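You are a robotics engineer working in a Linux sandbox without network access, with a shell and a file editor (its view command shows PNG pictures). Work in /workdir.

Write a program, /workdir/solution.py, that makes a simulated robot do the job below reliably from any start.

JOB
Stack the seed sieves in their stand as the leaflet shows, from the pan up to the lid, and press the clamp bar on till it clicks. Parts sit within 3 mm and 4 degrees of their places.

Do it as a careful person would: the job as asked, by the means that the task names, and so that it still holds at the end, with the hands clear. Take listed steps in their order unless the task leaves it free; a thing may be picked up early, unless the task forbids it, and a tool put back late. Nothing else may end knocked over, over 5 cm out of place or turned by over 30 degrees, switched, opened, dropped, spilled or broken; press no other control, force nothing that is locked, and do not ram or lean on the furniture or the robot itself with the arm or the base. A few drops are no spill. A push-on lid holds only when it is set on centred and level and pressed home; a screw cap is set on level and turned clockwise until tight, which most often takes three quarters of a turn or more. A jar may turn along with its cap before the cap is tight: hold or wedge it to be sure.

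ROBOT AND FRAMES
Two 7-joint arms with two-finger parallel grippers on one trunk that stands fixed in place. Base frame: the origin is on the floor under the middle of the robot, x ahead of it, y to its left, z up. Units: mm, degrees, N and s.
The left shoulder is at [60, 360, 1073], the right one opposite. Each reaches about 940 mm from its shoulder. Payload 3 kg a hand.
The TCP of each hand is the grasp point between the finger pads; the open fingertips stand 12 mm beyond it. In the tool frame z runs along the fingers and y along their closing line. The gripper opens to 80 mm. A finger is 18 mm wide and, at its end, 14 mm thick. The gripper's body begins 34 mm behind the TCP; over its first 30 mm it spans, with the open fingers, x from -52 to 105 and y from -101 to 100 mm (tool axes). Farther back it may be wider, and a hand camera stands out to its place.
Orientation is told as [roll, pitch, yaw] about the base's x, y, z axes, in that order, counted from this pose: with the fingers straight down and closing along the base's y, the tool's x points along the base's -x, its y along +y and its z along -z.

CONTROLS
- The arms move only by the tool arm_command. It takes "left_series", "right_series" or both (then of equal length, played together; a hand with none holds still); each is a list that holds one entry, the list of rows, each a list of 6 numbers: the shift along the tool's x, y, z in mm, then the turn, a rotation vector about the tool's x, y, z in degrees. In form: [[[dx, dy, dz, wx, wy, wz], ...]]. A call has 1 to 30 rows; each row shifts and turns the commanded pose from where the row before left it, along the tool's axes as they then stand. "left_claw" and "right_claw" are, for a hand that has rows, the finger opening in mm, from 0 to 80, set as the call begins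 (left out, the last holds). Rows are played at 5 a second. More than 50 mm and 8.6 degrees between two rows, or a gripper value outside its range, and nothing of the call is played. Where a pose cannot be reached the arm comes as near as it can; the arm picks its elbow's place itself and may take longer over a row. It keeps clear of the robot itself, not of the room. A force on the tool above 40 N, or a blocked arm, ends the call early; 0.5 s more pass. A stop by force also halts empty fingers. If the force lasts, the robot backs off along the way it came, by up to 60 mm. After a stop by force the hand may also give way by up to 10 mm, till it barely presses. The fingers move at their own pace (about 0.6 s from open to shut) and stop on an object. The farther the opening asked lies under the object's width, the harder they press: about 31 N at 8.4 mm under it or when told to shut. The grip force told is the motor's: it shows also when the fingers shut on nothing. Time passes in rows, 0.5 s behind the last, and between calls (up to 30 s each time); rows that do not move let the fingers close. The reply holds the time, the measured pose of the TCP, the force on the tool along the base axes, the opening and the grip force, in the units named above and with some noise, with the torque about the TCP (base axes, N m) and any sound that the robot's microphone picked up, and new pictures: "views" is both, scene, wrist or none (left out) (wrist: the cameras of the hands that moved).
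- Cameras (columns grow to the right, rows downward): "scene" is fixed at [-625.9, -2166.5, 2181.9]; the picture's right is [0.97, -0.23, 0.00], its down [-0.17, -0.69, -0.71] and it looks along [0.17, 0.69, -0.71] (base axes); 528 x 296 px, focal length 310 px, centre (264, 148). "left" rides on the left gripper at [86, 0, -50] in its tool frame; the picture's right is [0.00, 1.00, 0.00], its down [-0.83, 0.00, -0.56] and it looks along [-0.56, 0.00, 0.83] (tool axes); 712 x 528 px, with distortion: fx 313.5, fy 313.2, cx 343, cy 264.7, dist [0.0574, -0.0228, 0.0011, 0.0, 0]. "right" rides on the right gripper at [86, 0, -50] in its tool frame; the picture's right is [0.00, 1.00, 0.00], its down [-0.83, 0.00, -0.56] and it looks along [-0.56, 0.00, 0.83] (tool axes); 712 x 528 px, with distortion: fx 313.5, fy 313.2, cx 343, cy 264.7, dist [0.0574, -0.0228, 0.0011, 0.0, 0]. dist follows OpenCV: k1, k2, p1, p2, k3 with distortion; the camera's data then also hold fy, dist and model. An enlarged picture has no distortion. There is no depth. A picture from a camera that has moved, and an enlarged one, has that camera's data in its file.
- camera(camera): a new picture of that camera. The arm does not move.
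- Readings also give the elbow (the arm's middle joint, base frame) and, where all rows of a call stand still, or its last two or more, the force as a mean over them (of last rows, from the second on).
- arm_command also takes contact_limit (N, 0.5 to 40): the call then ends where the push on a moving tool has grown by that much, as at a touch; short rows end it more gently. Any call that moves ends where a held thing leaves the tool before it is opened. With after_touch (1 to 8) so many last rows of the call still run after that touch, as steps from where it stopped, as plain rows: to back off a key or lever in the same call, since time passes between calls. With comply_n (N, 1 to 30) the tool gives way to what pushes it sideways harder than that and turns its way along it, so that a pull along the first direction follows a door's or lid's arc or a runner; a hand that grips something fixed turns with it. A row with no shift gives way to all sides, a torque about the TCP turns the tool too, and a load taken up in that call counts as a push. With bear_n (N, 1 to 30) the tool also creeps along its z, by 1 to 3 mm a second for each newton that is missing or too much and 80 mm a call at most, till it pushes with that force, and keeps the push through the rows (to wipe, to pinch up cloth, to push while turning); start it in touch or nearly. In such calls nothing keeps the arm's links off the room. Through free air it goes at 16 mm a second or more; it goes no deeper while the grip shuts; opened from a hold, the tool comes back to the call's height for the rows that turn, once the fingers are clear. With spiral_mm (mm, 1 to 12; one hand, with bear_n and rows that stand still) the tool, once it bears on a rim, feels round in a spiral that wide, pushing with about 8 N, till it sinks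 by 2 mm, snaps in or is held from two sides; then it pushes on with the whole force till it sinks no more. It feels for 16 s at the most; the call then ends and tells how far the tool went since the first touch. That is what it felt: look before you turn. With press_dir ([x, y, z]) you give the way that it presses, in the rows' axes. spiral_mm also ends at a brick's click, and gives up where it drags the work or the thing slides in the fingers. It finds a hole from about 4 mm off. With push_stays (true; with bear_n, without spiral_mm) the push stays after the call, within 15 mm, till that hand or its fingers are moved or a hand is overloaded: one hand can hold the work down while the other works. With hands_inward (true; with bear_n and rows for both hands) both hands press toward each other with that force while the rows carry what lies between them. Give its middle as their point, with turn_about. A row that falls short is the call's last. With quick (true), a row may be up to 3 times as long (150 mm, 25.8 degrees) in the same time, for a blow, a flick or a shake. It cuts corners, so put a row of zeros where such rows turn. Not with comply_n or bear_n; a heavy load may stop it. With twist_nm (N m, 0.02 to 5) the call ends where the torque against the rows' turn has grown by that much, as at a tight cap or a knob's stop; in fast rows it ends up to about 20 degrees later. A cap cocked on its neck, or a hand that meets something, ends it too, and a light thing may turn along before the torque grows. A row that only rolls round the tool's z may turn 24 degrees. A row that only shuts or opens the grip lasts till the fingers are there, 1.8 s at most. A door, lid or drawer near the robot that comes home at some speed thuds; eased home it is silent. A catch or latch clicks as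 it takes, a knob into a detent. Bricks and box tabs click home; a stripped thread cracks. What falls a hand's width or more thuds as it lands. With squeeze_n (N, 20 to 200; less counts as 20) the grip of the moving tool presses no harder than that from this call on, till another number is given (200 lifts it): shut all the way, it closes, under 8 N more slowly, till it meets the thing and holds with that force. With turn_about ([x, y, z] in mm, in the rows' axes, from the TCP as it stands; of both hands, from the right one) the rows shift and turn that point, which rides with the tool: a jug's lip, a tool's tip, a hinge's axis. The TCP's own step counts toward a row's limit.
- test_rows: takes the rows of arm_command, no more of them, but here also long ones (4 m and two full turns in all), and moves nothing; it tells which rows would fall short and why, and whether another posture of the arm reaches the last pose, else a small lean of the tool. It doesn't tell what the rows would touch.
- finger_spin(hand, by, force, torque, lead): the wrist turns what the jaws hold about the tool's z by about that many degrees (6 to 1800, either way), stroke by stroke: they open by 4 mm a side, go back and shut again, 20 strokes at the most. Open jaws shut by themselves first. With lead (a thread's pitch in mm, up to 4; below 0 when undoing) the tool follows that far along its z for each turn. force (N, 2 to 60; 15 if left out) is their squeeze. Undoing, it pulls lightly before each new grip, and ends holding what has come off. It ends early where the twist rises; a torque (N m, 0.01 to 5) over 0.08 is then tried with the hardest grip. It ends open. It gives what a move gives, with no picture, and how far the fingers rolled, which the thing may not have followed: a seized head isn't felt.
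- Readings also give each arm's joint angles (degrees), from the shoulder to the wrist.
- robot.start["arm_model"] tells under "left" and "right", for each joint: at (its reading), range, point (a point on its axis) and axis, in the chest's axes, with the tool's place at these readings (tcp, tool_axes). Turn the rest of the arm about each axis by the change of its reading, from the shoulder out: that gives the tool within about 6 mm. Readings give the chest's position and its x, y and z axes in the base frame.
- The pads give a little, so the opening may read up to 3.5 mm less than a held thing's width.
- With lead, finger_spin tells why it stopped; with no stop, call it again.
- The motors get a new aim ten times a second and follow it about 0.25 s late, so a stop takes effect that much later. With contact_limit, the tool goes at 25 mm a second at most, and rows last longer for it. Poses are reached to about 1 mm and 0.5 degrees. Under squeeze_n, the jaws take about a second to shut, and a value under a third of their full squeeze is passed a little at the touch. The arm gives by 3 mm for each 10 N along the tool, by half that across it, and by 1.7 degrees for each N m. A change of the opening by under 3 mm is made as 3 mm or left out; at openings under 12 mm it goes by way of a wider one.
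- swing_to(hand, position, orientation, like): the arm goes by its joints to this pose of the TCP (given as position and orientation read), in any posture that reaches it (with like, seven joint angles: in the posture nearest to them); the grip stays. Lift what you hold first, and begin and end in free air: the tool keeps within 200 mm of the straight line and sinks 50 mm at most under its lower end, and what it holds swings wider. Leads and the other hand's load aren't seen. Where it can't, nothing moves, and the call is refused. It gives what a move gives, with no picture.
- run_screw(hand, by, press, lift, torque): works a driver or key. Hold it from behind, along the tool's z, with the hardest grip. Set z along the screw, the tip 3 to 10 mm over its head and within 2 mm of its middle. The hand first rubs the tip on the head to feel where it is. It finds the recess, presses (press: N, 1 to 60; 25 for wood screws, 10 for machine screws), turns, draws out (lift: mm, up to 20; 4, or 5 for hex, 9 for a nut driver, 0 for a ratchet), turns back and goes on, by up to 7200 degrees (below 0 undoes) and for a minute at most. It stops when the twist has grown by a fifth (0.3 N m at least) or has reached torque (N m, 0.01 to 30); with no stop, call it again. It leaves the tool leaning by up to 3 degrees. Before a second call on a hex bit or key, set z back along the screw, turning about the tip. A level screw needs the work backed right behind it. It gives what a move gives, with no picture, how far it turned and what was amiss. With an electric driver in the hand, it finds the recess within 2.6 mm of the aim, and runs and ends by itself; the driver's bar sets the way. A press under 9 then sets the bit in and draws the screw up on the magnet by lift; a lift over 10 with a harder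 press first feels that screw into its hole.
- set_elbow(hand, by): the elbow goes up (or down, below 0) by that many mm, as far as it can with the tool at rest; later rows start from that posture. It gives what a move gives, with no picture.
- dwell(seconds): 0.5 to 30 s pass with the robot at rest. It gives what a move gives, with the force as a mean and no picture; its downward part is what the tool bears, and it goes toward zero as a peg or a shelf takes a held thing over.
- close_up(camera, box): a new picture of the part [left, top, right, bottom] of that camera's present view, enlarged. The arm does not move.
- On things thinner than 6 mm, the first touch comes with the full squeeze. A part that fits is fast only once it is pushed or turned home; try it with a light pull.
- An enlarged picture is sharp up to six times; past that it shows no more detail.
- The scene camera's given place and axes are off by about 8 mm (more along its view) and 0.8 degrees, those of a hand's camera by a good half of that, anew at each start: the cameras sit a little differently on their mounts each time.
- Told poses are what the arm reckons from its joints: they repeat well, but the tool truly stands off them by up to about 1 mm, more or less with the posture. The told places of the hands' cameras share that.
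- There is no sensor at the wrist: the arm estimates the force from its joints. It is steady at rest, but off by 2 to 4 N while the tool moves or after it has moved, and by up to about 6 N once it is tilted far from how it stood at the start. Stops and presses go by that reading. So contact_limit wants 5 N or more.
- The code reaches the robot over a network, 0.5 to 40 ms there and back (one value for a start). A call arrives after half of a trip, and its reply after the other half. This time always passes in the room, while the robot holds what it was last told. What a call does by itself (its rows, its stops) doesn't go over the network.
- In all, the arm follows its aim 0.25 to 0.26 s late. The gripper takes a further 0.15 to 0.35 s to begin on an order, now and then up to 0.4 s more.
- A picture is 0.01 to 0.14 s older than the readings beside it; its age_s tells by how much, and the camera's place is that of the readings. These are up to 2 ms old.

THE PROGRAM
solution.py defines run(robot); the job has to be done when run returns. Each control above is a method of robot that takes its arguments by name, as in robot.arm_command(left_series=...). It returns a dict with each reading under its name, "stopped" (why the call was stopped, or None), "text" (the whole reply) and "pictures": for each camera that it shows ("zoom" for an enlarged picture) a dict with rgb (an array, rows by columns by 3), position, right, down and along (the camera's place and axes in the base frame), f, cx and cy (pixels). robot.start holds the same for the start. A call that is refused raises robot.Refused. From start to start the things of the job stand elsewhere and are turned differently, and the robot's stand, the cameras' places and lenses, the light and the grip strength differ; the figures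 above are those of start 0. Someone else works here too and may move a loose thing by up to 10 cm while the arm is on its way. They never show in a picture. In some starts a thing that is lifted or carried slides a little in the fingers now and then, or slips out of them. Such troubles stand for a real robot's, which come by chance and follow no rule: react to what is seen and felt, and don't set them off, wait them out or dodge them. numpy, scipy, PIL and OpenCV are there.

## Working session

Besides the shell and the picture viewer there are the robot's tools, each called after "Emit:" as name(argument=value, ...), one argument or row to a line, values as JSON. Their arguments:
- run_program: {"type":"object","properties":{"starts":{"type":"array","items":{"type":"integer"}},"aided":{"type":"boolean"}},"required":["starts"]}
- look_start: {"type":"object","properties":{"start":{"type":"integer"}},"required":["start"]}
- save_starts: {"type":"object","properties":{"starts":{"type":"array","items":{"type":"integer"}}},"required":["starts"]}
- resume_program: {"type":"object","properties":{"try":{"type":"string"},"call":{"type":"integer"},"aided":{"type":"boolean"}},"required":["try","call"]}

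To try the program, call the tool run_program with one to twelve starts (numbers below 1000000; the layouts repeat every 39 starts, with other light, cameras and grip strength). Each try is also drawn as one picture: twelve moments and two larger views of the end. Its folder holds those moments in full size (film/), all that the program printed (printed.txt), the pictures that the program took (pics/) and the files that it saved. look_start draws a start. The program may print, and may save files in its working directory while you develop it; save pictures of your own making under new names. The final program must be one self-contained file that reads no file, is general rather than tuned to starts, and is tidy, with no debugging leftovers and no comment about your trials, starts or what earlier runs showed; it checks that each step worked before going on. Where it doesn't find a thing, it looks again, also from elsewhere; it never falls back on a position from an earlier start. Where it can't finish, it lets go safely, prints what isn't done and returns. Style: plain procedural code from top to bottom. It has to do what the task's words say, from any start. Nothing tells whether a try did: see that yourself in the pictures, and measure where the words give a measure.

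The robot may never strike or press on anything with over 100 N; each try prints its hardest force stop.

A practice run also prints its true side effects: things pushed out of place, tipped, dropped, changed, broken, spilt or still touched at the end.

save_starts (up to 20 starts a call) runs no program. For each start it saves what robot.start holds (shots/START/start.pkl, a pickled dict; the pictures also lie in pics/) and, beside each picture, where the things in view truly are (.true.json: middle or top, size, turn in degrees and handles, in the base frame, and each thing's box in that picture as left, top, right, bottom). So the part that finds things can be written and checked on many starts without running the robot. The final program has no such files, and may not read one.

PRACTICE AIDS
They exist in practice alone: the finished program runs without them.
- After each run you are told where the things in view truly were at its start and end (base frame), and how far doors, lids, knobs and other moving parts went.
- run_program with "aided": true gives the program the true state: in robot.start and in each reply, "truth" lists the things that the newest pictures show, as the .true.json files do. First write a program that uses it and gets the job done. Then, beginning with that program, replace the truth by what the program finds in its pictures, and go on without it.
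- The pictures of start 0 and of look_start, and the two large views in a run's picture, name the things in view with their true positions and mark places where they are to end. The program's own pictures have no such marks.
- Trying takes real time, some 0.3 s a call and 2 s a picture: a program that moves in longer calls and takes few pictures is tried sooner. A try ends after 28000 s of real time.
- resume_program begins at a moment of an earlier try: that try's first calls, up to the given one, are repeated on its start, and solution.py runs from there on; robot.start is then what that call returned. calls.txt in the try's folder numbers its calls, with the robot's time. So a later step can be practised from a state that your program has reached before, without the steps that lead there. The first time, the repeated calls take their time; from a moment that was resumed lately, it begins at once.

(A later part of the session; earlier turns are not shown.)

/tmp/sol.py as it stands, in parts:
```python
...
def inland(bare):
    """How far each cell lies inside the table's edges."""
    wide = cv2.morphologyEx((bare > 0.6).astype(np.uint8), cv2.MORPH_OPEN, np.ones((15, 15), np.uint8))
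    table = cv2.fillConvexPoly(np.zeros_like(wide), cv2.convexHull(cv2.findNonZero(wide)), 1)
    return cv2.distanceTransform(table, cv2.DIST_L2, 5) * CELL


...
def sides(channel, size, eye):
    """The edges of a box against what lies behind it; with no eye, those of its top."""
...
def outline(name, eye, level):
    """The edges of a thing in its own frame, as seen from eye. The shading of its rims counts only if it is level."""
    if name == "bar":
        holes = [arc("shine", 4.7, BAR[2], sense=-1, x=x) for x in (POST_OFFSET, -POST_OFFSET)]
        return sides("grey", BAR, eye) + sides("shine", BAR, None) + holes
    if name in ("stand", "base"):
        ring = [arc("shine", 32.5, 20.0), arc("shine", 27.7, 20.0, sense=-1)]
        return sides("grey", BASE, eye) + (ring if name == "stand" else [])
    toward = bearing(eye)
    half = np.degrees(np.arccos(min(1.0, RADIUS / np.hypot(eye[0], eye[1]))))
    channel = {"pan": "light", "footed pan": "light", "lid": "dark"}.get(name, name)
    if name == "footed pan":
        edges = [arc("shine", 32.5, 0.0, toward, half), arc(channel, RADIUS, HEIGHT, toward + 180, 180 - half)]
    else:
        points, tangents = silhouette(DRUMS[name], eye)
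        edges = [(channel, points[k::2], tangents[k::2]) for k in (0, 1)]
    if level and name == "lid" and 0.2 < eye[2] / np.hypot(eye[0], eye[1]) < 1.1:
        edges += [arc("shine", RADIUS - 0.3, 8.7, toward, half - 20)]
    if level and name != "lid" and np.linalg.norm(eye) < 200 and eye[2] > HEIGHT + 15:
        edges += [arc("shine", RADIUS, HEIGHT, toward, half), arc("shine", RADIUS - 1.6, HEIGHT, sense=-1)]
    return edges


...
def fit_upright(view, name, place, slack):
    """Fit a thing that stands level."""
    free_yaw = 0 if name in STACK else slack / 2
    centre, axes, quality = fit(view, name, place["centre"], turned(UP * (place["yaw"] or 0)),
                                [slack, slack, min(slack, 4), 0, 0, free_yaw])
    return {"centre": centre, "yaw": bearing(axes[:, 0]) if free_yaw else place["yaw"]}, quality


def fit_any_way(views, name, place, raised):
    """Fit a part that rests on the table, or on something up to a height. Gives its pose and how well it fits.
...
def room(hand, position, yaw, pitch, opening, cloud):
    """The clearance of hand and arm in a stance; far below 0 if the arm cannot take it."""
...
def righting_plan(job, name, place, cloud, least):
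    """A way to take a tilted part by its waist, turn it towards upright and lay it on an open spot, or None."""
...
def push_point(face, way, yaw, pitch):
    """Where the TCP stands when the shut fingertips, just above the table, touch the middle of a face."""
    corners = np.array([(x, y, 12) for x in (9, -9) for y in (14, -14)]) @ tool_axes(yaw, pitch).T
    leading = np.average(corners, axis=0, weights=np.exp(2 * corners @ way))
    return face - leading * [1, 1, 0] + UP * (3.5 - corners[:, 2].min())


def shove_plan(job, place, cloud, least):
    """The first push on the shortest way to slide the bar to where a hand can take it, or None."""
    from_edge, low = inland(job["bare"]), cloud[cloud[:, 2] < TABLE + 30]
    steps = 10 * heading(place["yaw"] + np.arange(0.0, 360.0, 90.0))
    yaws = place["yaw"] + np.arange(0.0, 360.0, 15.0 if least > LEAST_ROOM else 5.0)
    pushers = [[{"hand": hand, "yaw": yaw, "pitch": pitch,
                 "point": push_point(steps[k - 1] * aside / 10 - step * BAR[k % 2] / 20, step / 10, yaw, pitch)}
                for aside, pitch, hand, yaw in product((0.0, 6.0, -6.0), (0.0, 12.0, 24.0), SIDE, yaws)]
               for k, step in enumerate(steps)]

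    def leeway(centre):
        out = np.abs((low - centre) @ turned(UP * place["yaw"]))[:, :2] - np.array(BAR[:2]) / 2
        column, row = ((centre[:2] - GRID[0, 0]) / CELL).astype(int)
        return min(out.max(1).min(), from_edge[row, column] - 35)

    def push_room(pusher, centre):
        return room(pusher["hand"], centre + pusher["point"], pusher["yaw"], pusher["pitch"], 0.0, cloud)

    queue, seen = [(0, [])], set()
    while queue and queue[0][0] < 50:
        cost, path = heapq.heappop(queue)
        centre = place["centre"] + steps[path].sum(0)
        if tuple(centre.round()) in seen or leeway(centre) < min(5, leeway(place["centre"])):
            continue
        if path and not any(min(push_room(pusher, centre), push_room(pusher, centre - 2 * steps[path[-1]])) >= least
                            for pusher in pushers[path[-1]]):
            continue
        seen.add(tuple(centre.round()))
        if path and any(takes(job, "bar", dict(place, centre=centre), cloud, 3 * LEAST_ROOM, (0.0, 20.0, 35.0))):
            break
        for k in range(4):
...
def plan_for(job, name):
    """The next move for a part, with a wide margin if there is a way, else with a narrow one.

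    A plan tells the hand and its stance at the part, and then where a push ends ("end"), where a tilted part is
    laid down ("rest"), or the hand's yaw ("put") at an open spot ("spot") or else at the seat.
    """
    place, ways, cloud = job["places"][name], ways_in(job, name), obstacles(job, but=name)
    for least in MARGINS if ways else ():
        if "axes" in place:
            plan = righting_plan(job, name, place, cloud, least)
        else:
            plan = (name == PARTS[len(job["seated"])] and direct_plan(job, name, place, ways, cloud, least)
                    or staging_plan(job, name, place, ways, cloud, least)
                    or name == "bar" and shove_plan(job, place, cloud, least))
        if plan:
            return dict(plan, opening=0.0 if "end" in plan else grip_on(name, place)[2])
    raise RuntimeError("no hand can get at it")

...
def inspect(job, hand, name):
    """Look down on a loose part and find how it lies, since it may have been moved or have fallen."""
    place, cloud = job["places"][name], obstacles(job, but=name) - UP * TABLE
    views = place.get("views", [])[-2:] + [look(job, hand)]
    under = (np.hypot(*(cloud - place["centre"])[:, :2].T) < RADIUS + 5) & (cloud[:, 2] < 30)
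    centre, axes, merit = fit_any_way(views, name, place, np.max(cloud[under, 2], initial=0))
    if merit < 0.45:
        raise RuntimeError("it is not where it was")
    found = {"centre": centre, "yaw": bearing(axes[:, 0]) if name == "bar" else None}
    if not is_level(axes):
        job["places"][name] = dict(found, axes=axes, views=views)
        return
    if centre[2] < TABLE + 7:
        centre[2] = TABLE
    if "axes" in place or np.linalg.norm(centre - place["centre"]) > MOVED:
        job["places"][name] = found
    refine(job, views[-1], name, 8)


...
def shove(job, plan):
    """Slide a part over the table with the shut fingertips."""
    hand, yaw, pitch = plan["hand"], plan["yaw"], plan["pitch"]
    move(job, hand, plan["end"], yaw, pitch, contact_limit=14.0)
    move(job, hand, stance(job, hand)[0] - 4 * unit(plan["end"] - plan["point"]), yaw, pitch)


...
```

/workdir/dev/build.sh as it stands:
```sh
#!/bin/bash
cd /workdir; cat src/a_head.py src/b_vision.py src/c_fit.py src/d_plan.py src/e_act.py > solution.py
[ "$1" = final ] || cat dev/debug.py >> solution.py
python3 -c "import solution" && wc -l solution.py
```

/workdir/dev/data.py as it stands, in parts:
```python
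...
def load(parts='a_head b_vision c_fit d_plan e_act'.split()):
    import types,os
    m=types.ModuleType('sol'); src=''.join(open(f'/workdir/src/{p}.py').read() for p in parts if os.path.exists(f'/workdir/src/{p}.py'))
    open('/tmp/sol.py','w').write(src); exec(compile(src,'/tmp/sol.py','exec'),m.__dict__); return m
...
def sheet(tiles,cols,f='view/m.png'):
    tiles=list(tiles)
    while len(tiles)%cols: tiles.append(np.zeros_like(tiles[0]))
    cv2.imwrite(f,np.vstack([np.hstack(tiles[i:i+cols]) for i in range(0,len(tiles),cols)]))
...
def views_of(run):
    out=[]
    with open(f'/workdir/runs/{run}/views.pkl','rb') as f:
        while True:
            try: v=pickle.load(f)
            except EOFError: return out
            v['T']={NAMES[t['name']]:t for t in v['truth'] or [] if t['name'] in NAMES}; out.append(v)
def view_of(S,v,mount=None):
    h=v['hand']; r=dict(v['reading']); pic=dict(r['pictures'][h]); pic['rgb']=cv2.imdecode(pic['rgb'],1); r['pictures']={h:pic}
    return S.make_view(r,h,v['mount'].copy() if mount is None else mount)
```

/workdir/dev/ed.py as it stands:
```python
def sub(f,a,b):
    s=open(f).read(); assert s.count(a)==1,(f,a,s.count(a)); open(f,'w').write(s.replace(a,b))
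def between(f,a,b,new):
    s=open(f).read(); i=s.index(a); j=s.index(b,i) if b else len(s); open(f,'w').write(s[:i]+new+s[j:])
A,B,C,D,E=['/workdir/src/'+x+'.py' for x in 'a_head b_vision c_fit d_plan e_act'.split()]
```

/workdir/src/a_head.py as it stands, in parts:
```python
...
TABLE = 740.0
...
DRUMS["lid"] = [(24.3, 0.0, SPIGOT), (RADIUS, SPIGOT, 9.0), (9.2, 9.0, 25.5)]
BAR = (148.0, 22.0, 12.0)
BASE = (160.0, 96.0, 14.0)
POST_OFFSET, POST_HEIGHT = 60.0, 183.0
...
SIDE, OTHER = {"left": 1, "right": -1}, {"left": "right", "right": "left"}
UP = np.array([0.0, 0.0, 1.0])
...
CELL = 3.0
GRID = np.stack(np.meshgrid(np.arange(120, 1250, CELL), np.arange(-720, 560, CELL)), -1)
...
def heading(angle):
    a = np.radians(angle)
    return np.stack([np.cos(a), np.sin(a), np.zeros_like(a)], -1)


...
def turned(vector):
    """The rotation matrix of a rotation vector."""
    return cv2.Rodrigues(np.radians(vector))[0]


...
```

Emit:
run_program(
  starts=[439,450,463,467,432,440,442,441,434,460,462,466],
)

```text
start 439: the program ran to its end; ended at 786 s after 299 calls; force stops 1, the hardest at 40 N; side effects: none; picture: runs/044_start439/film.png
truly, at the start (base frame, mm): sieve stand middle [621.0, 10.0, 832.0], turned -175.0 degrees; seed pan middle [699.0, -100.0, 753.0], turned 7.0 degrees; blue sieve middle [830.0, -24.0, 753.0], turned -57.0 degrees; green sieve middle [480.0, 39.0, 753.0], turned -66.0 degrees; yellow sieve middle [810.0, -126.0, 753.0], turned -3.0 degrees; orange sieve middle [886.0, 82.0, 753.0], turned -109.0 degrees; red sieve middle [766.0, 89.0, 753.0], turned -140.0 degrees; sieve lid middle [415.0, 141.0, 753.0], turned -25.0 degrees; clamp bar middle [455.0, -78.0, 746.0], turned 174.0 degrees; leaflet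 middle [615.0, -313.0, 873.0], turned -179.0 degrees
truly, at the end (base frame, mm): sieve stand middle [621.0, 10.0, 832.0], turned -175.0 degrees; seed pan middle [621.0, 10.0, 767.0], turned 6.0 degrees; blue sieve middle [621.0, 11.0, 788.0], turned -174.0 degrees; green sieve middle [621.0, 10.0, 809.0], turned -176.0 degrees; yellow sieve middle [621.0, 10.0, 830.0], turned -174.0 degrees; orange sieve middle [621.0, 10.0, 851.0], turned -175.0 degrees; red sieve middle [621.0, 10.0, 872.0], turned -176.0 degrees; sieve lid middle [622.0, 9.0, 893.0], turned -25.0 degrees; clamp bar middle [621.0, 10.0, 913.0], turned -175.0 degrees
pan: it slipped out of the fingers
orange: it slipped out of the fingers
The sieves are stacked and the bar has clicked home.

start 450: the program ran to its end; ended at 698 s after 273 calls; force stops 0; side effects: none; picture: runs/044_start450/film.png
truly, at the start (base frame, mm): sieve stand middle [576.0, -19.0, 832.0], turned -133.0 degrees; blue sieve middle [758.0, -107.0, 753.0], turned -166.0 degrees; yellow sieve middle [819.0, 81.0, 753.0], turned -126.0 degrees; orange sieve middle [646.0, 132.0, 753.0], turned 62.0 degrees; red sieve middle [876.0, -42.0, 753.0], turned -123.0 degrees; sieve lid middle [496.0, 151.0, 753.0], turned 43.0 degrees; clamp bar middle [455.0, -4.0, 746.0], turned -87.0 degrees; leaflet middle [537.0, -338.0, 873.0], turned 170.0 degrees
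truly, at the end (base frame, mm): sieve stand middle [576.0, -19.0, 832.0], turned -133.0 degrees; seed pan middle [576.0, -19.0, 767.0], turned -171.0 degrees; blue sieve middle [576.0, -19.0, 788.0], turned -132.0 degrees; green sieve middle [576.0, -20.0, 809.0], turned -133.0 degrees; yellow sieve middle [576.0, -20.0, 830.0], turned -133.0 degrees; orange sieve middle [576.0, -19.0, 851.0], turned -133.0 degrees; red sieve middle [575.0, -19.0, 872.0], turned -132.0 degrees; sieve lid middle [576.0, -19.0, 893.0], turned 43.0 degrees; clamp bar middle [576.0, -19.0, 913.0], turned -132.0 degrees
red: it is not where it was
The sieves are stacked and the bar has clicked home.

start 463: the program ran to its end; ended at 615 s after 242 calls; force stops 1, the hardest at 40 N; side effects: none; picture: runs/044_start463/film.png
truly, at the start (base frame, mm): sieve stand middle [572.0, -69.0, 832.0], turned -93.0 degrees; seed pan middle [378.0, 12.0, 753.0], turned -32.0 degrees; blue sieve middle [698.0, -101.0, 753.0], turned -75.0 degrees; green sieve middle [460.0, 115.0, 753.0], turned 24.0 degrees; yellow sieve middle [898.0, -63.0, 753.0], turned -64.0 degrees; orange sieve middle [719.0, 10.0, 753.0], turned -177.0 degrees; red sieve middle [701.0, 103.0, 753.0], turned -70.0 degrees; sieve lid middle [585.0, 124.0, 753.0], turned -33.0 degrees; clamp bar middle [401.0, -137.0, 746.0], turned -170.0 degrees; leaflet middle [612.0, -322.0, 873.0], turned 178.0 degrees
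truly, at the end (base frame, mm): sieve stand middle [572.0, -69.0, 832.0], turned -93.0 degrees; seed pan middle [572.0, -68.0, 767.0], turned -31.0 degrees; blue sieve middle [572.0, -69.0, 788.0], turned -93.0 degrees; green sieve middle [573.0, -69.0, 809.0], turned -93.0 degrees; yellow sieve middle [574.0, -69.0, 830.0], turned -93.0 degrees; orange sieve middle [573.0, -69.0, 851.0], turned -92.0 degrees; red sieve middle [573.0, -69.0, 872.0], turned -93.0 degrees; sieve lid middle [573.0, -69.0, 893.0], turned -33.0 degrees; clamp bar middle [572.0, -69.0, 913.0], turned 88.0 degrees
The sieves are stacked and the bar has clicked home.

start 467: the program ran to its end; ended at 752 s after 277 calls; force stops 0; side effects: none; picture: runs/044_start467/film.png
truly, at the start (base frame, mm): sieve stand middle [749.0, -90.0, 832.0], turned -100.0 degrees; seed pan middle [625.0, -253.0, 753.0], turned 97.0 degrees; blue sieve middle [676.0, 88.0, 753.0], turned -133.0 degrees; green sieve middle [636.0, -353.0, 753.0], turned 136.0 degrees; yellow sieve middle [749.0, 226.0, 753.0], turned 51.0 degrees; orange sieve middle [871.0, -32.0, 753.0], turned -70.0 degrees; red sieve middle [588.0, -78.0, 753.0], turned 3.0 degrees; sieve lid middle [896.0, -234.0, 753.0], turned -101.0 degrees; clamp bar middle [762.0, -312.0, 746.0], turned -57.0 degrees
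truly, at the end (base frame, mm): sieve stand middle [749.0, -90.0, 832.0], turned -100.0 degrees; seed pan middle [750.0, -90.0, 767.0], turned 94.0 degrees; blue sieve middle [750.0, -90.0, 788.0], turned -100.0 degrees; green sieve middle [751.0, -90.0, 809.0], turned -100.0 degrees; yellow sieve middle [750.0, -91.0, 830.0], turned -100.0 degrees; orange sieve middle [750.0, -91.0, 851.0], turned -100.0 degrees; red sieve middle [750.0, -91.0, 872.0], turned -100.0 degrees; sieve lid middle [749.0, -90.0, 893.0], turned -101.0 degrees; clamp bar middle [749.0, -90.0, 913.0], turned -100.0 degrees
lid: it is not where it was
The sieves are stacked and the bar has clicked home.

start 432: the program ran to its end; ended at 729 s after 305 calls; force stops 0; side effects: none; picture: runs/044_start432/film.png
truly, at the start (base frame, mm): sieve stand middle [306.0, -7.0, 832.0], turned -87.0 degrees; seed pan middle [562.0, -119.0, 753.0], turned -1.0 degrees; blue sieve middle [704.0, 137.0, 753.0], turned 90.0 degrees; yellow sieve middle [857.0, 55.0, 753.0], turned 75.0 degrees; orange sieve middle [668.0, -82.0, 753.0], turned 84.0 degrees; red sieve middle [452.0, -7.0, 753.0], turned 129.0 degrees; sieve lid middle [584.0, 102.0, 753.0], turned 104.0 degrees; clamp bar middle [423.0, -148.0, 746.0], turned 19.0 degrees; leaflet middle [526.0, -322.0, 873.0], turned 175.0 degrees
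truly, at the end (base frame, mm): sieve stand middle [306.0, -7.0, 832.0], turned -87.0 degrees; seed pan middle [306.0, -8.0, 767.0], turned -34.0 degrees; blue sieve middle [306.0, -8.0, 788.0], turned -86.0 degrees; green sieve middle [307.0, -8.0, 809.0], turned -86.0 degrees; yellow sieve middle [306.0, -7.0, 830.0], turned -86.0 degrees; orange sieve middle [306.0, -8.0, 851.0], turned -87.0 degrees; red sieve middle [306.0, -8.0, 872.0], turned -88.0 degrees; sieve lid middle [306.0, -8.0, 893.0], turned 104.0 degrees; clamp bar middle [306.0, -7.0, 913.0], turned 93.0 degrees
pan: it is not where it was
blue: the hand has no room to seat it
orange: it slipped out of the fingers
The sieves are stacked and the bar has clicked home.

start 440: the program ran to its end; ended at 742 s after 269 calls; force stops 0; side effects: none; picture: runs/044_start440/film.png
truly, at the start (base frame, mm): sieve stand middle [489.0, -91.0, 832.0], turned 2.0 degrees; seed pan middle [494.0, 37.0, 753.0], turned 20.0 degrees; blue sieve middle [659.0, -61.0, 753.0], turned 26.0 degrees; green sieve middle [333.0, -152.0, 753.0], turned 178.0 degrees; yellow sieve middle [874.0, -45.0, 753.0], turned -90.0 degrees; orange sieve middle [687.0, -179.0, 753.0], turned 161.0 degrees; red sieve middle [651.0, 34.0, 753.0], turned 97.0 degrees; sieve lid middle [380.0, 93.0, 753.0], turned 58.0 degrees; clamp bar middle [509.0, -193.0, 746.0], turned -165.0 degrees; leaflet middle [481.0, -347.0, 873.0], turned 178.0 degrees
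truly, at the end (base frame, mm): sieve stand middle [489.0, -91.0, 832.0], turned 2.0 degrees; seed pan middle [489.0, -91.0, 767.0], turned 20.0 degrees; blue sieve middle [488.0, -90.0, 788.0], turned -178.0 degrees; green sieve middle [488.0, -91.0, 809.0], turned -178.0 degrees; yellow sieve middle [489.0, -91.0, 830.0], turned -177.0 degrees; orange sieve middle [489.0, -92.0, 851.0], turned -178.0 degrees; red sieve middle [488.0, -92.0, 872.0], turned -178.0 degrees; sieve lid middle [488.0, -91.0, 893.0], turned 57.0 degrees; clamp bar middle [489.0, -91.0, 913.0], turned -178.0 degrees
The sieves are stacked and the bar has clicked home.

start 442: the program ran to its end; ended at 526 s after 215 calls; force stops 0; side effects: none; picture: runs/044_start442/film.png
truly, at the start (base frame, mm): sieve stand middle [694.0, -176.0, 832.0], turned -1.0 degrees; seed pan middle [296.0, -140.0, 753.0], turned 106.0 degrees; blue sieve middle [798.0, 81.0, 753.0], turned -99.0 degrees; green sieve middle [709.0, 71.0, 753.0], turned -149.0 degrees; yellow sieve middle [754.0, -33.0, 753.0], turned 156.0 degrees; orange sieve middle [556.0, -6.0, 753.0], turned -145.0 degrees; red sieve middle [871.0, -28.0, 753.0], turned -120.0 degrees; sieve lid middle [348.0, 54.0, 753.0], turned 67.0 degrees; clamp bar middle [424.0, -142.0, 746.0], turned 76.0 degrees; leaflet middle [536.0, -366.0, 873.0], turned -179.0 degrees
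truly, at the end (base frame, mm): sieve stand middle [694.0, -176.0, 832.0], turned -1.0 degrees; seed pan middle [695.0, -176.0, 767.0], turned 108.0 degrees; blue sieve middle [694.0, -176.0, 788.0], turned 179.0 degrees; green sieve middle [695.0, -175.0, 809.0], turned 178.0 degrees; yellow sieve middle [695.0, -175.0, 830.0], turned 178.0 degrees; orange sieve middle [694.0, -176.0, 851.0], turned 178.0 degrees; red sieve middle [694.0, -176.0, 872.0], turned 178.0 degrees; sieve lid middle [695.0, -176.0, 893.0], turned 67.0 degrees; clamp bar middle [694.0, -176.0, 913.0], turned -2.0 degrees
The sieves are stacked and the bar has clicked home.

start 441: the program ran to its end; ended at 662 s after 277 calls; force stops 0; side effects: none; picture: runs/044_start441/film.png
truly, at the start (base frame, mm): sieve stand middle [557.0, -100.0, 832.0], turned -174.0 degrees; seed pan middle [512.0, -255.0, 753.0], turned 114.0 degrees; blue sieve middle [840.0, 49.0, 753.0], turned 162.0 degrees; green sieve middle [316.0, 26.0, 753.0], turned -45.0 degrees; yellow sieve middle [784.0, -74.0, 753.0], turned -145.0 degrees; orange sieve middle [447.0, 44.0, 753.0], turned -7.0 degrees; red sieve middle [579.0, 12.0, 753.0], turned -72.0 degrees; leaflet middle [581.0, -439.0, 873.0], turned -178.0 degrees
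truly, at the end (base frame, mm): sieve stand middle [557.0, -100.0, 832.0], turned -174.0 degrees; seed pan middle [558.0, -99.0, 767.0], turned 118.0 degrees; blue sieve middle [557.0, -100.0, 788.0], turned -175.0 degrees; green sieve middle [558.0, -100.0, 809.0], turned -174.0 degrees; yellow sieve middle [557.0, -100.0, 830.0], turned -173.0 degrees; orange sieve middle [557.0, -99.0, 851.0], turned -174.0 degrees; red sieve middle [557.0, -100.0, 872.0], turned -174.0 degrees; sieve lid middle [557.0, -100.0, 893.0], turned -9.0 degrees; clamp bar middle [557.0, -100.0, 913.0], turned -174.0 degrees
The sieves are stacked and the bar has clicked home.

start 434: the program ran to its end; ended at 640 s after 267 calls; force stops 0; side effects: none; picture: runs/044_start434/film.png
truly, at the start (base frame, mm): sieve stand middle [505.0, 19.0, 832.0], turned 175.0 degrees; seed pan middle [344.0, -53.0, 753.0], turned 23.0 degrees; blue sieve middle [782.0, 108.0, 753.0], turned -69.0 degrees; green sieve middle [491.0, -134.0, 753.0], turned -147.0 degrees; yellow sieve middle [880.0, -89.0, 753.0], turned -97.0 degrees; orange sieve middle [584.0, 130.0, 753.0], turned -70.0 degrees; red sieve middle [668.0, 28.0, 753.0], turned -150.0 degrees; sieve lid middle [330.0, -145.0, 753.0], turned 104.0 degrees; clamp bar middle [651.0, -140.0, 746.0], turned 16.0 degrees; leaflet middle [632.0, -311.0, 873.0], turned -174.0 degrees
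truly, at the end (base frame, mm): sieve stand middle [505.0, 19.0, 832.0], turned 175.0 degrees; seed pan middle [505.0, 19.0, 767.0], turned 21.0 degrees; blue sieve middle [505.0, 20.0, 788.0], turned -4.0 degrees; green sieve middle [506.0, 20.0, 809.0], turned -5.0 degrees; yellow sieve middle [506.0, 20.0, 830.0], turned -5.0 degrees; orange sieve middle [506.0, 20.0, 851.0], turned -6.0 degrees; red sieve middle [505.0, 19.0, 872.0], turned -5.0 degrees; sieve lid middle [505.0, 19.0, 893.0], turned 104.0 degrees; clamp bar middle [505.0, 19.0, 913.0], turned -5.0 degrees
The sieves are stacked and the bar has clicked home.

start 460: the program ran to its end; ended at 2119 s after 901 calls; force stops 0; side effects: none; picture: runs/044_start460/film.png
truly, at the start (base frame, mm): sieve stand middle [477.0, 1.0, 832.0], turned -161.0 degrees; seed pan middle [412.0, 148.0, 753.0], turned 161.0 degrees; blue sieve middle [687.0, 74.0, 753.0], turned -124.0 degrees; green sieve middle [319.0, -146.0, 753.0], turned 59.0 degrees; yellow sieve middle [872.0, -92.0, 753.0], turned 114.0 degrees; orange sieve middle [510.0, -125.0, 753.0], turned -73.0 degrees; red sieve middle [826.0, 154.0, 753.0], turned -168.0 degrees; sieve lid middle [704.0, -57.0, 753.0], turned -83.0 degrees; clamp bar middle [294.0, 103.0, 746.0], turned -110.0 degrees; leaflet middle [610.0, -294.0, 873.0], turned -177.0 degrees
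truly, at the end (base frame, mm): sieve stand middle [477.0, 1.0, 832.0], turned -161.0 degrees; seed pan middle [477.0, 1.0, 767.0], turned 163.0 degrees; blue sieve middle [477.0, 1.0, 788.0], turned -161.0 degrees; green sieve middle [478.0, 0.0, 809.0], turned -161.0 degrees; yellow sieve middle [478.0, 0.0, 830.0], turned -160.0 degrees; orange sieve middle [477.0, 0.0, 851.0], turned -160.0 degrees; red sieve middle [477.0, 0.0, 872.0], turned -161.0 degrees; sieve lid middle [477.0, 0.0, 893.0], turned -83.0 degrees; clamp bar middle [328.0, 91.0, 751.0], turned -108.0 degrees
blue: it is not where it was
yellow: it slipped out of the fingers
bar: it slipped out of the fingers
bar: it is not where it was
bar: it is not where it was
bar: it is not where it was
bar: it is not where it was
bar: it is not where it was
bar: it is not where it was
bar: it is not where it was
bar: it is not where it was
bar: it is not where it was
bar: it is not where it was
bar: it is not where it was
bar: it is not where it was
bar: it is not where it was
bar: it is not where it was
bar: it is not where it was
bar: it is not where it was
bar: it is not where it was
Not in place: bar

start 462: the program ran to its end; ended at 619 s after 279 calls; force stops 0; side effects: none; picture: runs/044_start462/film.png
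truly, at the start (base frame, mm): sieve stand middle [577.0, 66.0, 832.0], turned -91.0 degrees; seed pan middle [326.0, 93.0, 753.0], turned -153.0 degrees; blue sieve middle [865.0, 57.0, 753.0], turned 57.0 degrees; green sieve middle [286.0, -44.0, 753.0], turned 156.0 degrees; yellow sieve middle [732.0, 0.0, 753.0], turned 165.0 degrees; orange sieve middle [766.0, 139.0, 753.0], turned -67.0 degrees; red sieve middle [658.0, -125.0, 753.0], turned -83.0 degrees; sieve lid middle [432.0, 108.0, 753.0], turned 148.0 degrees; clamp bar middle [550.0, -105.0, 746.0], turned 129.0 degrees; leaflet middle [545.0, -335.0, 873.0], turned -168.0 degrees
truly, at the end (base frame, mm): sieve stand middle [577.0, 66.0, 832.0], turned -91.0 degrees; seed pan middle [578.0, 65.0, 767.0], turned -153.0 degrees; blue sieve middle [577.0, 65.0, 788.0], turned -91.0 degrees; green sieve middle [578.0, 66.0, 809.0], turned -91.0 degrees; yellow sieve middle [577.0, 66.0, 830.0], turned -90.0 degrees; orange sieve middle [577.0, 66.0, 851.0], turned -91.0 degrees; red sieve middle [578.0, 66.0, 872.0], turned -90.0 degrees; sieve lid middle [578.0, 66.0, 893.0], turned 148.0 degrees; clamp bar middle [577.0, 66.0, 913.0], turned 89.0 degrees
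pan: it is not where it was
yellow: it slipped out of the fingers
The sieves are stacked and the bar has clicked home.

start 466: the program ran to its end; ended at 486 s after 213 calls; force stops 1, the hardest at 40 N; side effects: none; picture: runs/044_start466/film.png
truly, at the start (base frame, mm): sieve stand middle [527.0, -21.0, 832.0], turned -13.0 degrees; seed pan middle [333.0, -127.0, 753.0], turned -179.0 degrees; blue sieve middle [740.0, -217.0, 753.0], turned -85.0 degrees; green sieve middle [357.0, -250.0, 753.0], turned -174.0 degrees; yellow sieve middle [704.0, -129.0, 753.0], turned -121.0 degrees; orange sieve middle [726.0, -32.0, 753.0], turned -11.0 degrees; red sieve middle [857.0, 16.0, 753.0], turned 56.0 degrees; sieve lid middle [325.0, 13.0, 753.0], turned 22.0 degrees; clamp bar middle [479.0, -189.0, 746.0], turned 26.0 degrees; leaflet middle [486.0, -434.0, 873.0], turned -170.0 degrees
truly, at the end (base frame, mm): sieve stand middle [527.0, -21.0, 832.0], turned -13.0 degrees; seed pan middle [527.0, -21.0, 767.0], turned -178.0 degrees; blue sieve middle [527.0, -21.0, 788.0], turned -13.0 degrees; green sieve middle [528.0, -21.0, 809.0], turned -12.0 degrees; yellow sieve middle [528.0, -20.0, 830.0], turned -13.0 degrees; orange sieve middle [528.0, -20.0, 851.0], turned -13.0 degrees; red sieve middle [527.0, -21.0, 872.0], turned -12.0 degrees; sieve lid middle [527.0, -21.0, 893.0], turned 26.0 degrees; clamp bar middle [527.0, -21.0, 913.0], turned -13.0 degrees
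The sieves are stacked and the bar has clicked home.
```

```bash
cd /workdir; grep -n "PLAN bar" -A300 runs/044_start460/log.txt | grep "PLAN\|ANY\|TIPPED\| bar {\|!! next\|left the tool" | cut -c1-210 | head -30; cat src/b_vision.py | sed -n 60,141p
```

```text
582: 590.0 PLAN bar {merit=17.40 hand=left yaw=69.87 pitch=0.00 point=[294.8 102.3 754.0] put=19.04 opening=45.00} 0.02
588- 602.5 ANY bar [294.3 102.8 740.2] up [-0.0 -0.0 10.0] merit 0.99 raised 0.00 1 
591- 602.5 refine bar {centre=[294.4 102.7 740.0] yaw=69.75} [-0.4 -0.3 -4.7 -0.2 0.1 -0.2]
592: 602.5 PLAN bar {merit=17.40 hand=left yaw=69.75 pitch=0.00 point=[294.4 102.7 754.0] put=19.04 opening=45.00} 0.02
598- 606.5 refine bar {centre=[294.1 102.7 740.0] yaw=69.77} [-0.4 -0.3 -4.6 -0.2 0.1 -0.2]
600- 608.0       #252 l 12  -> [294.2 102.7 881.5] [0.1 0.4 69.8] F [0.1 -3.6 -1.5] w 0.00 stopped in row 6 (left hand): the held thing left the tool; the commanded pose is now the   elbow (-86 217 1328)
602- 609.5 !! next_move it slipped out of the fingers
634- 664.3     bar {centre=[324.0 90.0 740.0] yaw=65.00 doubtful=True} 
651: 686.5 PLAN bar {merit=17.41 hand=right yaw=65.00 pitch=0.00 point=[324.0 90.0 754.0] put=19.02 opening=45.00} 0.01
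657- 700.8 TIPPED bar [329.6 91.0 746.3] up [-1.5 -0.0 9.9] merit 0.25 raised 0.00 1 
658- 700.8 !! next_move it is not where it was
689- 753.7     bar {centre=[324.0 90.0 740.0] yaw=65.00 doubtful=True} 
705: 774.6 PLAN bar {merit=17.41 hand=right yaw=65.00 pitch=0.00 point=[324.0 90.0 754.0] put=19.07 opening=45.00} 0.02
711- 789.0 TIPPED bar [329.9 91.0 746.3] up [-1.3 -0.1 9.9] merit 0.26 raised 0.00 1 
712- 789.0 !! next_move it is not where it was
743- 843.1     bar {centre=[246.0 -219.0 740.0] yaw=90.00 doubtful=True} 
759: 865.0 PLAN bar {merit=20.62 hand=left yaw=270.00 pitch=0.00 point=[246.0 -159.0 754.0] put=250.00 spot=[690.0 0.0 740.0] opening=45.00} 0.84
767- 882.5 ANY bar [240.4 -216.0 739.1] up [-0.0 0.0 10.0] merit 0.36 raised 0.00 1 
768- 882.5 !! next_move it is not where it was
800- 938.6     bar {centre=[328.7 94.5 740.0] yaw=71.36} 
802: 938.6 PLAN bar {merit=17.40 hand=left yaw=71.36 pitch=0.00 point=[328.7 94.5 754.0] put=19.04 opening=45.00} 0.01
808- 965.2 ANY bar [324.4 93.4 745.0] up [-0.4 -0.5 10.0] merit 0.43 raised 0.00 1 
809- 965.2 !! next_move it is not where it was
840-1019.4     bar {centre=[324.0 90.0 740.0] yaw=65.00 doubtful=True} 
857:1041.9 PLAN bar {merit=17.41 hand=right yaw=65.00 pitch=0.00 point=[324.0 90.0 754.0] put=19.02 opening=45.00} 0.02
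863-1056.2 TIPPED bar [329.8 91.2 745.9] up [-1.3 -0.2 9.9] merit 0.26 raised 0.00 1 
864-1056.2 !! next_move it is not where it was
895-1110.8     bar {centre=[324.0 90.0 740.0] yaw=65.00 doubtful=True} 
911:1131.4 PLAN bar {merit=17.42 hand=right yaw=65.00 pitch=0.00 point=[324.0 90.0 754.0] put=19.14 opening=45.00} 0.02
917-1145.9 TIPPED bar [329.6 91.0 746.6] up [-1.5 0.0 9.9] merit 0.27 raised 0.00 1 

def table_map(views, channel, height):
    """One map of every view, laid on a level plane, and where each view sees that plane."""
    plane = np.dstack([GRID, np.full(GRID.shape[:2], TABLE + height)])
    pixels = [project(view, plane) for view in views]
    seen = np.array([sample(view["maps"]["free"], at) for view, at in zip(views, pixels)])
    return np.array([sample(view["maps"][channel], at) for view, at in zip(views, pixels)]) * seen, seen


def mean_map(views, channel, height):
    values, seen = table_map(views, channel, height)
    return values.sum(0) / np.maximum(seen.sum(0), 1)


def share(image, mask):
    return cv2.filter2D(image, -1, (mask / mask.sum()).astype(np.float32), borderType=cv2.BORDER_CONSTANT)


def stencil(size, yaw, middle=(0, 0)):
    """For the cells round the middle: how far outside a disc (yaw None) or a rectangle they lie."""
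    cells = int((np.hypot(size[0], size[1]) / 2 + 40) / CELL)
    x, y = np.meshgrid(*[np.arange(-cells, cells + 1) * CELL] * 2)
    if yaw is None:
        return np.hypot(x - middle[0], y - middle[1]) - size[0] / 2
    c, s, _ = heading(yaw)
    return np.maximum(np.abs(x * c + y * s) - size[0] / 2, np.abs(y * c - x * s) - size[1] / 2)


def best_match(scores, yaws):
    which, row, column = np.unravel_index(np.argmax(scores), np.shape(scores))
    return {"centre": np.append(GRID[row, column], TABLE), "yaw": yaws[which], "score": scores[which][row, column]}


def search(views, name, area):
    """The few places in an area where the thing's colour best fills its shape, with table all round it."""
    channel = {"pan": "light", "bar": "light", "lid": "dark", "stand": "grey"}.get(name, name)
    height = {"lid": 8, "bar": 12, "stand": 10}.get(name, 18)
    size = {"bar": BAR, "stand": BASE}.get(name, (2 * RADIUS, 2 * RADIUS))
    own, table = mean_map(views, channel, height) * area, mean_map(views, "table", height)
    yaws = np.arange(0.0, 180.0, 5.0) if name in ("bar", "stand") else [None]
    scores = []
    for yaw in yaws:
        out = stencil(size, yaw)
        inside, beside = (out < 0) & (out > (-9 if name in SIEVES else -50)), (out > 8) & (out < 20)
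        score = (share(own, inside) - share(own, beside)) * share(table, beside)
        if name == "bar":
            ends = [stencil(size, None, heading(yaw) * x) < 4 - BAR[0] / 2 for x in (POST_OFFSET, -POST_OFFSET)]
            score *= ramp(share(own, ends[0] | ends[1]), 1.6, 0.6)
        scores.append(score * ramp(share(table, inside), 0.9, 0.0))
    scores, least, places = np.array(scores), 0.7 * np.max(scores), []
    while not places or len(places) < 3 and scores.max() > least:
        places.append(best_match(scores, yaws))
        scores *= np.linalg.norm(GRID - places[-1]["centre"][:2], axis=-1) > size[0]
    return places


def bare_table(views):
    """Where some view shows the table's top."""
    return np.array([cv2.blur(layer, (3, 3)) for layer in table_map(views, "table", 0)[0]]).max(0)


def inland(bare):
    """How far each cell lies inside the table's edges."""
    wide = cv2.morphologyEx((bare > 0.6).astype(np.uint8), cv2.MORPH_OPEN, np.ones((15, 15), np.uint8))
    table = cv2.fillConvexPoly(np.zeros_like(wide), cv2.convexHull(cv2.findNonZero(wide)), 1)
    return cv2.distanceTransform(table, cv2.DIST_L2, 5) * CELL


def find_leaflet(views):
    """The leaflet is a large rectangle on the table that no view shows as table."""
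    bare = bare_table(views)
    paper = mean_map(views, "grey", 0) * (1 - bare)
    table = (inland(bare) > 0).astype(np.float32)
    yaws = np.arange(0.0, 180.0, 1.5)
    scores = []
    for yaw in yaws:
        out = stencil(LEAFLET, yaw) + CELL
        contrast = share(bare, (out > 0) & (out < 9)) - share(bare, (out < 0) & (out > -9))
        on_table = ramp(share(table, out < 0), 0.3, 0.7)
        scores.append(share(paper - 2 * bare, out < 0) * ramp(contrast, 0.1, 1.0) * on_table)
    return best_match(scores, yaws)
```

```bash
cd /workdir; python3 - <<'E'
import sys; sys.path.insert(0,'dev')
from data import *
V=[v for v in views_of('044_start460') if 'inspect' in v['by'] and len(v['seated'])==7]
print([v['n'] for v in V])
ims=[cv2.imdecode(v['reading']['pictures'][v['hand']]['rgb'],1)[...,::-1] for v in (V[0],V[1],V[2],V[3])]
sheet([cv2.resize(i,None,fx=.8,fy=.8) for i in ims],2)
E
```

```text
[247, 292, 330, 370, 404, 443, 481, 519, 557, 595, 633, 671, 709, 747, 785, 823, 861, 899]
```

View /workdir/view/m.png

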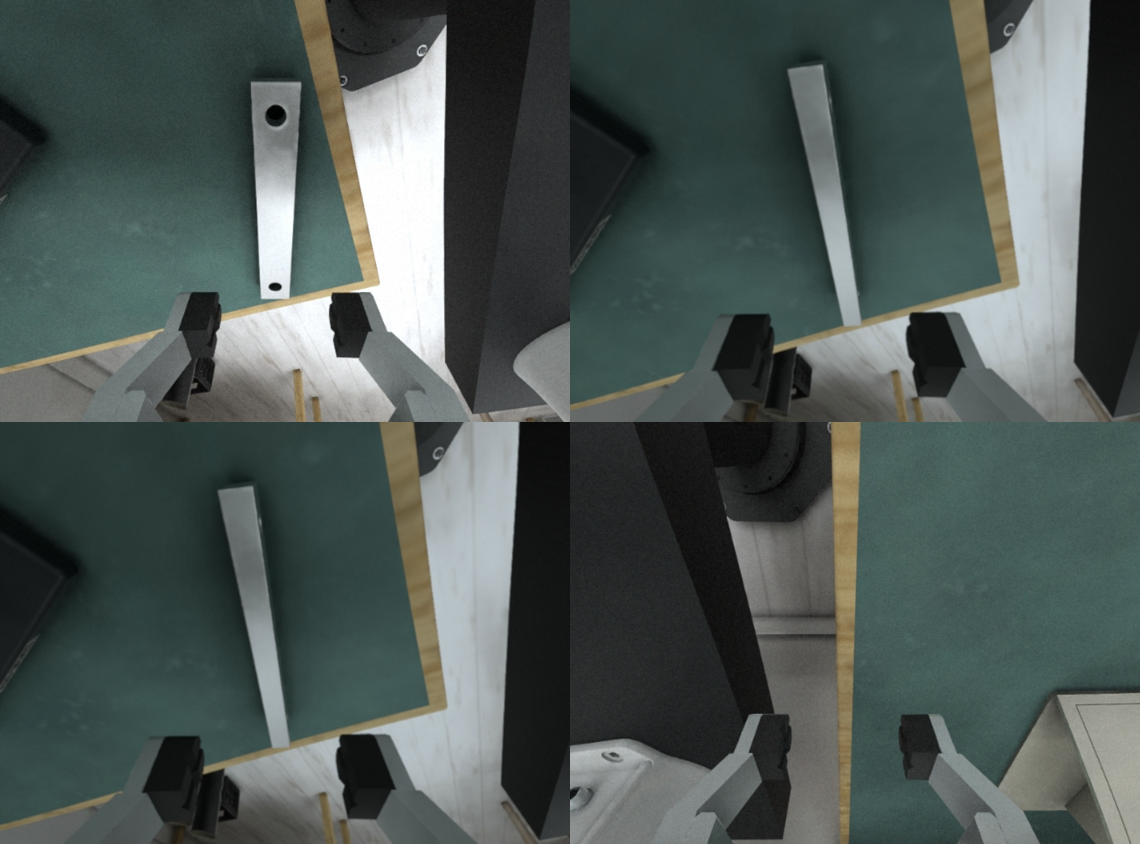

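```bash
cd /workdir; rm -rf /tmp/src_v10; cp -r src /tmp/src_v10; PYTHONPATH=dev python3 - <<'E'
from ed import *
sub(A,'BAR = (148.0, 22.0, 12.0)\n','BAR, BAR_ON_EDGE = (148.0, 22.0, 12.0), (148.0, 12.0, 22.0)\n')
sub(C,'''    if name in ("stand", "base"):
        ring''','''    if name == "bar on edge":
        return sides("grey", BAR_ON_EDGE, eye) + sides("shine", BAR_ON_EDGE, None)
    if name in ("stand", "base"):
        ring''')
sub(D,'''def shove_plan(job, place, cloud, least):
    """The first push on the shortest way to slide the bar to where a hand can take it, or None."""
    from_edge, low = inland(job["bare"]), cloud[cloud[:, 2] < TABLE + 30]
''','''def bar_room(centre, yaw, cloud, from_edge):
    """How far the bar, lying flat, is clear of other things and of the table's edges."""
    out = np.abs((cloud[cloud[:, 2] < TABLE + 30] - centre) @ turned(UP * yaw))[:, :2] - np.array(BAR[:2]) / 2
    column, row = ((centre[:2] - GRID[0, 0]) / CELL).astype(int)
    return min(out.max(1).min(), from_edge[row, column] - 35)


def toppling_plan(job, place, cloud, least):
    """A push high on the side of a bar that stands on edge, so that it falls flat, or None."""
    plans = []
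    for way in heading(place["yaw"] + np.array([90.0, -90.0])):
        landing = min(bar_room(place["centre"] + 17 * way, place["yaw"], cloud, inland(job["bare"])), 40)
        for pitch, hand, yaw in product((0.0, 15.0, 30.0), SIDE, place["yaw"] + np.arange(0.0, 360.0, 15.0)):
            touch = push_point(place["centre"] - way * BAR_ON_EDGE[1] / 2 + UP * 13, way, yaw, pitch)
            free = min(room(hand, touch + way * along, yaw, pitch, 0.0, cloud) for along in (-10, 18))
            if free >= least:
                merit = free + landing - pitch / 6 + 2 * abs(heading(yaw + 90) @ way) + (hand == job["hand"])
                plans.append({"merit": merit, "hand": hand, "yaw": yaw, "pitch": pitch,
                              "point": touch - 10 * way, "end": touch + 18 * way})
    return max(plans, key=lambda plan: plan["merit"], default=None)


def shove_plan(job, place, cloud, least):
    """The first push on the shortest way to slide the bar to where a hand can take it, or None."""
    from_edge = inland(job["bare"])
    leeway = min(5, bar_room(place["centre"], place["yaw"], cloud, from_edge))
''')
between(D,'    def leeway(centre):','    def push_room(','')
sub(D,'leeway(centre) < min(5, leeway(place["centre"])):','bar_room(centre, place["yaw"], cloud, from_edge) < leeway:')
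sub(D,'''            plan = righting_plan(job, name, place, cloud, least)
''','''            plan = righting_plan(job, name, place, cloud, least)
        elif "on edge" in place:
            plan = toppling_plan(job, place, cloud, least)
''')
sub(E,'''    if merit < 0.45:
        raise RuntimeError("it is not where it was")
    found''','''    if name == "bar":
        standing, quality = fit_upright(views[-1], "bar on edge", place, 10)
        if quality > max(merit + 0.1, 0.55):
            job["places"][name] = {**standing, "centre": np.append(standing["centre"][:2], TABLE), "on edge": True}
            return
    if merit < 0.45:
        raise RuntimeError("it is not where it was")
    found''')
sub(E,'''    if "axes" in place or np.linalg.norm(centre''','''    if "axes" in place or "on edge" in place or np.linalg.norm(centre''')
sub(E,'"""Slide a part over the table with the shut fingertips."""','"""Push a part with the shut fingertips."""')
E
awk 'length>120' src/*.py; python3 - <<'E'
import sys,glob; sys.path.insert(0,'/workdir/dev')
from data import *
S=load()
for run in ['044_start460']+[d[5:] for d in sorted(glob.glob('runs/044*')+glob.glob('runs/039*')) if '460' not in d]:
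    for v in views_of(run):
        if 'inspect' in v['by'] and len(v['seated'])==7 and 'bar' in v['places']:
            view=view_of(S,v); p=v['places']['bar']
            c,ax,m=S.fit_any_way([view],'bar',p,0); f,q=S.fit_upright(view,'bar on edge',p,10)
            print(run[4:],v['n'],f"{m:.2f} {q:.2f}",f['centre'].round(1) if q>m else '',round(f['yaw'],1) if q>m else '',end=' | ')
            if v['n']>600: break
    print()
E
sed -n 250,256p runs/044_start460/calls.txt; cat dev/hook_tip.py | head -30
```

```text
start460 247 0.99 0.48   | start460 292 0.26 0.75 [327.3  90.6 740.2] 71.8 | start460 330 0.25 0.75 [327.6  90.6 740.3] 71.8 | start460 370 0.35 0.38 [ 246.2 -226.5  734.9] 90.3 | start460 404 0.43 0.85 [328.3  90.4 740.3] 71.8 | start460 443 0.25 0.75 [327.5  90.6 740.4] 71.8 | start460 481 0.26 0.76 [327.3  90.6 740.3] 71.8 | start460 519 0.26 0.77 [327.6  90.6 740.3] 71.8 | start460 557 0.26 0.79 [327.3  90.5 740.5] 71.8 | start460 595 0.39 0.78 [327.4  90.6 740.3] 71.8 | start460 633 0.25 0.75 [327.4  90.4 740.2] 71.8 | 
start390 197 1.03 0.84   | start390 223 1.03 0.46   | 
start391 260 0.92 0.76   | start391 285 1.15 0.71   | start391 301 1.03 0.37   | 
start393 334 1.15 0.69   | start393 353 1.03 0.36   | 
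start395 268 1.03 0.88   | start395 294 1.03 0.35   | start395 310 1.03 0.62   | start395 335 1.03 0.19   | 
start396 218 1.03 0.36   | start396 270 1.03 0.36   | 

start404 229 1.03 0.36   | 
start410 214 1.03 0.36   | 
start411 345 1.15 0.69   | start411 361 1.03 0.37   | 
start415 212 1.15 0.42   | start415 228 1.03 0.63   | 
start421 206 1.00 0.19   | start421 211 1.05 0.35   | start421 216 0.99 0.35   | start421 221 1.03 0.36   | start421 226 1.00 0.47   | 
start424 191 0.67 0.30   | start424 216 1.15 0.70   | start424 221 1.15 0.70   | start424 237 1.03 0.36   | 
start432 271 1.15 0.43   | start432 287 1.03 0.35   | 
start434 204 1.04 0.88   | start434 230 1.03 0.35   | start434 246 1.03 0.37   | 
start439 279 1.03 0.54   | 
start440 204 0.92 0.76   | start440 233 1.15 0.70   | start440 249 1.03 0.36   | 
start441 218 0.80 0.45   | start441 243 1.03 0.34   | start441 259 1.03 0.19   | 
start442 198 1.03 0.37   | 
start450 240 1.03 0.35   | start450 256 1.03 0.36   | 
start462 262 1.03 0.36   | 
start463 184 0.63 0.17   | start463 209 1.15 0.70   | start463 225 1.03 0.63   | 
start466 193 1.03 0.36   | 
start467 259 1.09 0.36   | 
250 606.6 s camera
251 608.0 s arm_command
252 609.5 s arm_command
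253 611.5 s arm_command
254 613.6 s swing_to
255 615.0 s arm_command
256 615.0 s camera

_next = next_move
def next_move(job):
    if not job.get('tested'):
        job['tested'] = True
        survey(job); job['front'] = choose_front(job)
        name = 'lid'; place = job['places'][name]; cloud = obstacles(job, but=name)
        opts = [t for t in takes(job, name, place, cloud, 4.0, (-25.0, -15.0))]
        _, hand, yaw, pitch, centre = max(opts, key=lambda t: t[0] - t[3] / 2 - abs(wrap(t[2] - bearing(t[4] - shoulder(t[1])))) / 30)
        plan = dict(hand=hand, yaw=yaw, pitch=pitch, point=grip_point(name, centre, yaw, pitch), opening=45.0)
        hover(job, hand, plan['point'], yaw, pitch, 45.0); inspect(job, hand, name)
        plan['point'] = grip_point(name, job['places'][name]['centre'], yaw, pitch)
        reach_down(job, plan); grip(job, hand, name)
        cloud = obstacles(job)
        for spot in open_spots(job, name, cloud):
            y = bearing(spot - shoulder(hand))
            if np.hypot(*(spot - shoulder(hand))[:2]) > 640 and min(room(hand, spot + UP * z, y, 70.0, 45.0, cloud) for z in (150, 200)) > 8: break
        swing(job, hand, spot + UP * 300, y, 30.0); move(job, hand, spot + UP * 300, y, 70.0)
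        feel_to(job, hand, spot + UP * 150, y, 70.0)
        job['held'] = None; set_jaws(job, hand, 60.0); job['robot'].dwell(seconds=2.0)
        rise(job, hand, CRUISE); move(job, hand, stance(job, hand)[0] - heading(y) * 100, y, 20.0); job['surveyed'] = False
        return
    _next(job)
```

```bash
cd /workdir; dev/build.sh; grep -n "no room" -B14 runs/044_start432/log.txt | grep -v "fit " | cut -c1-200 | head -14; grep "PLAN blue" runs/044_start432/log.txt | cut -c1-200
```

```text
1512 solution.py
162- 199.7    label 146.00 this 146.00
163- 199.7    held {name=blue centre=[1.5 0.5 28.8] opening=72.00 label=146.00 seen=True} 
165- 199.7       #75 l 4 {contact_limit=9.00} -> [305.9 -6.4 822.2] [-0.1 -0.1 48.9] F [-0.7 -1.3 -0.2] w 57.00   elbow (37 176 1342)
166- 207.0       #76 picture left
172- 207.0    label 146.00 this 146.00
173- 207.0    held {name=blue centre=[2.1 0.1 28.9] opening=72.00 label=146.00 seen=True} 
175- 207.0    aim [305.2 -7.6 775.0]  consensus 
176: 207.0 !! next_move the hand has no room to seat it
 162.4 PLAN blue {merit=7.93 hand=left yaw=583.00 pitch=0.00 point=[703.0 136.6 764.0] put=408.54 opening=72.00} 0.10
 183.9 PLAN blue {merit=7.93 hand=left yaw=225.00 pitch=0.00 point=[702.8 136.2 764.0] put=408.54 opening=72.00} 0.11
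 257.1 PLAN blue {merit=6.93 hand=left yaw=234.00 pitch=0.00 point=[703.6 136.9 764.0] put=409.05 opening=72.00} 0.11
 291.1 PLAN blue {merit=7.94 hand=left yaw=236.00 pitch=0.00 point=[703.4 136.5 764.0] put=409.05 opening=72.00} 0.08
```

Emit:
run_program(
  starts=[460],
)

```text
start 460: the program ran to its end; ended at 476 s after 207 calls; force stops 0; side effects: none; picture: runs/045_start460/film.png
truly, at the start (base frame, mm): sieve stand middle [477.0, 1.0, 832.0], turned -161.0 degrees; seed pan middle [412.0, 148.0, 753.0], turned 161.0 degrees; blue sieve middle [687.0, 74.0, 753.0], turned -124.0 degrees; green sieve middle [319.0, -146.0, 753.0], turned 59.0 degrees; yellow sieve middle [872.0, -92.0, 753.0], turned 114.0 degrees; orange sieve middle [510.0, -125.0, 753.0], turned -73.0 degrees; red sieve middle [826.0, 154.0, 753.0], turned -168.0 degrees; sieve lid middle [704.0, -57.0, 753.0], turned -83.0 degrees; clamp bar middle [294.0, 103.0, 746.0], turned -110.0 degrees; leaflet middle [610.0, -294.0, 873.0], turned -177.0 degrees
truly, at the end (base frame, mm): sieve stand middle [477.0, 1.0, 832.0], turned -161.0 degrees; seed pan middle [477.0, 1.0, 767.0], turned 163.0 degrees; blue sieve middle [476.0, 1.0, 788.0], turned -160.0 degrees; green sieve middle [477.0, 1.0, 809.0], turned -160.0 degrees; yellow sieve middle [478.0, 1.0, 830.0], turned -160.0 degrees; orange sieve middle [478.0, 1.0, 851.0], turned -160.0 degrees; red sieve middle [478.0, 0.0, 872.0], turned -161.0 degrees; sieve lid middle [478.0, 0.0, 893.0], turned -83.0 degrees; clamp bar middle [477.0, 1.0, 913.0], turned -161.0 degrees
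The sieves are stacked and the bar has clicked home.
```

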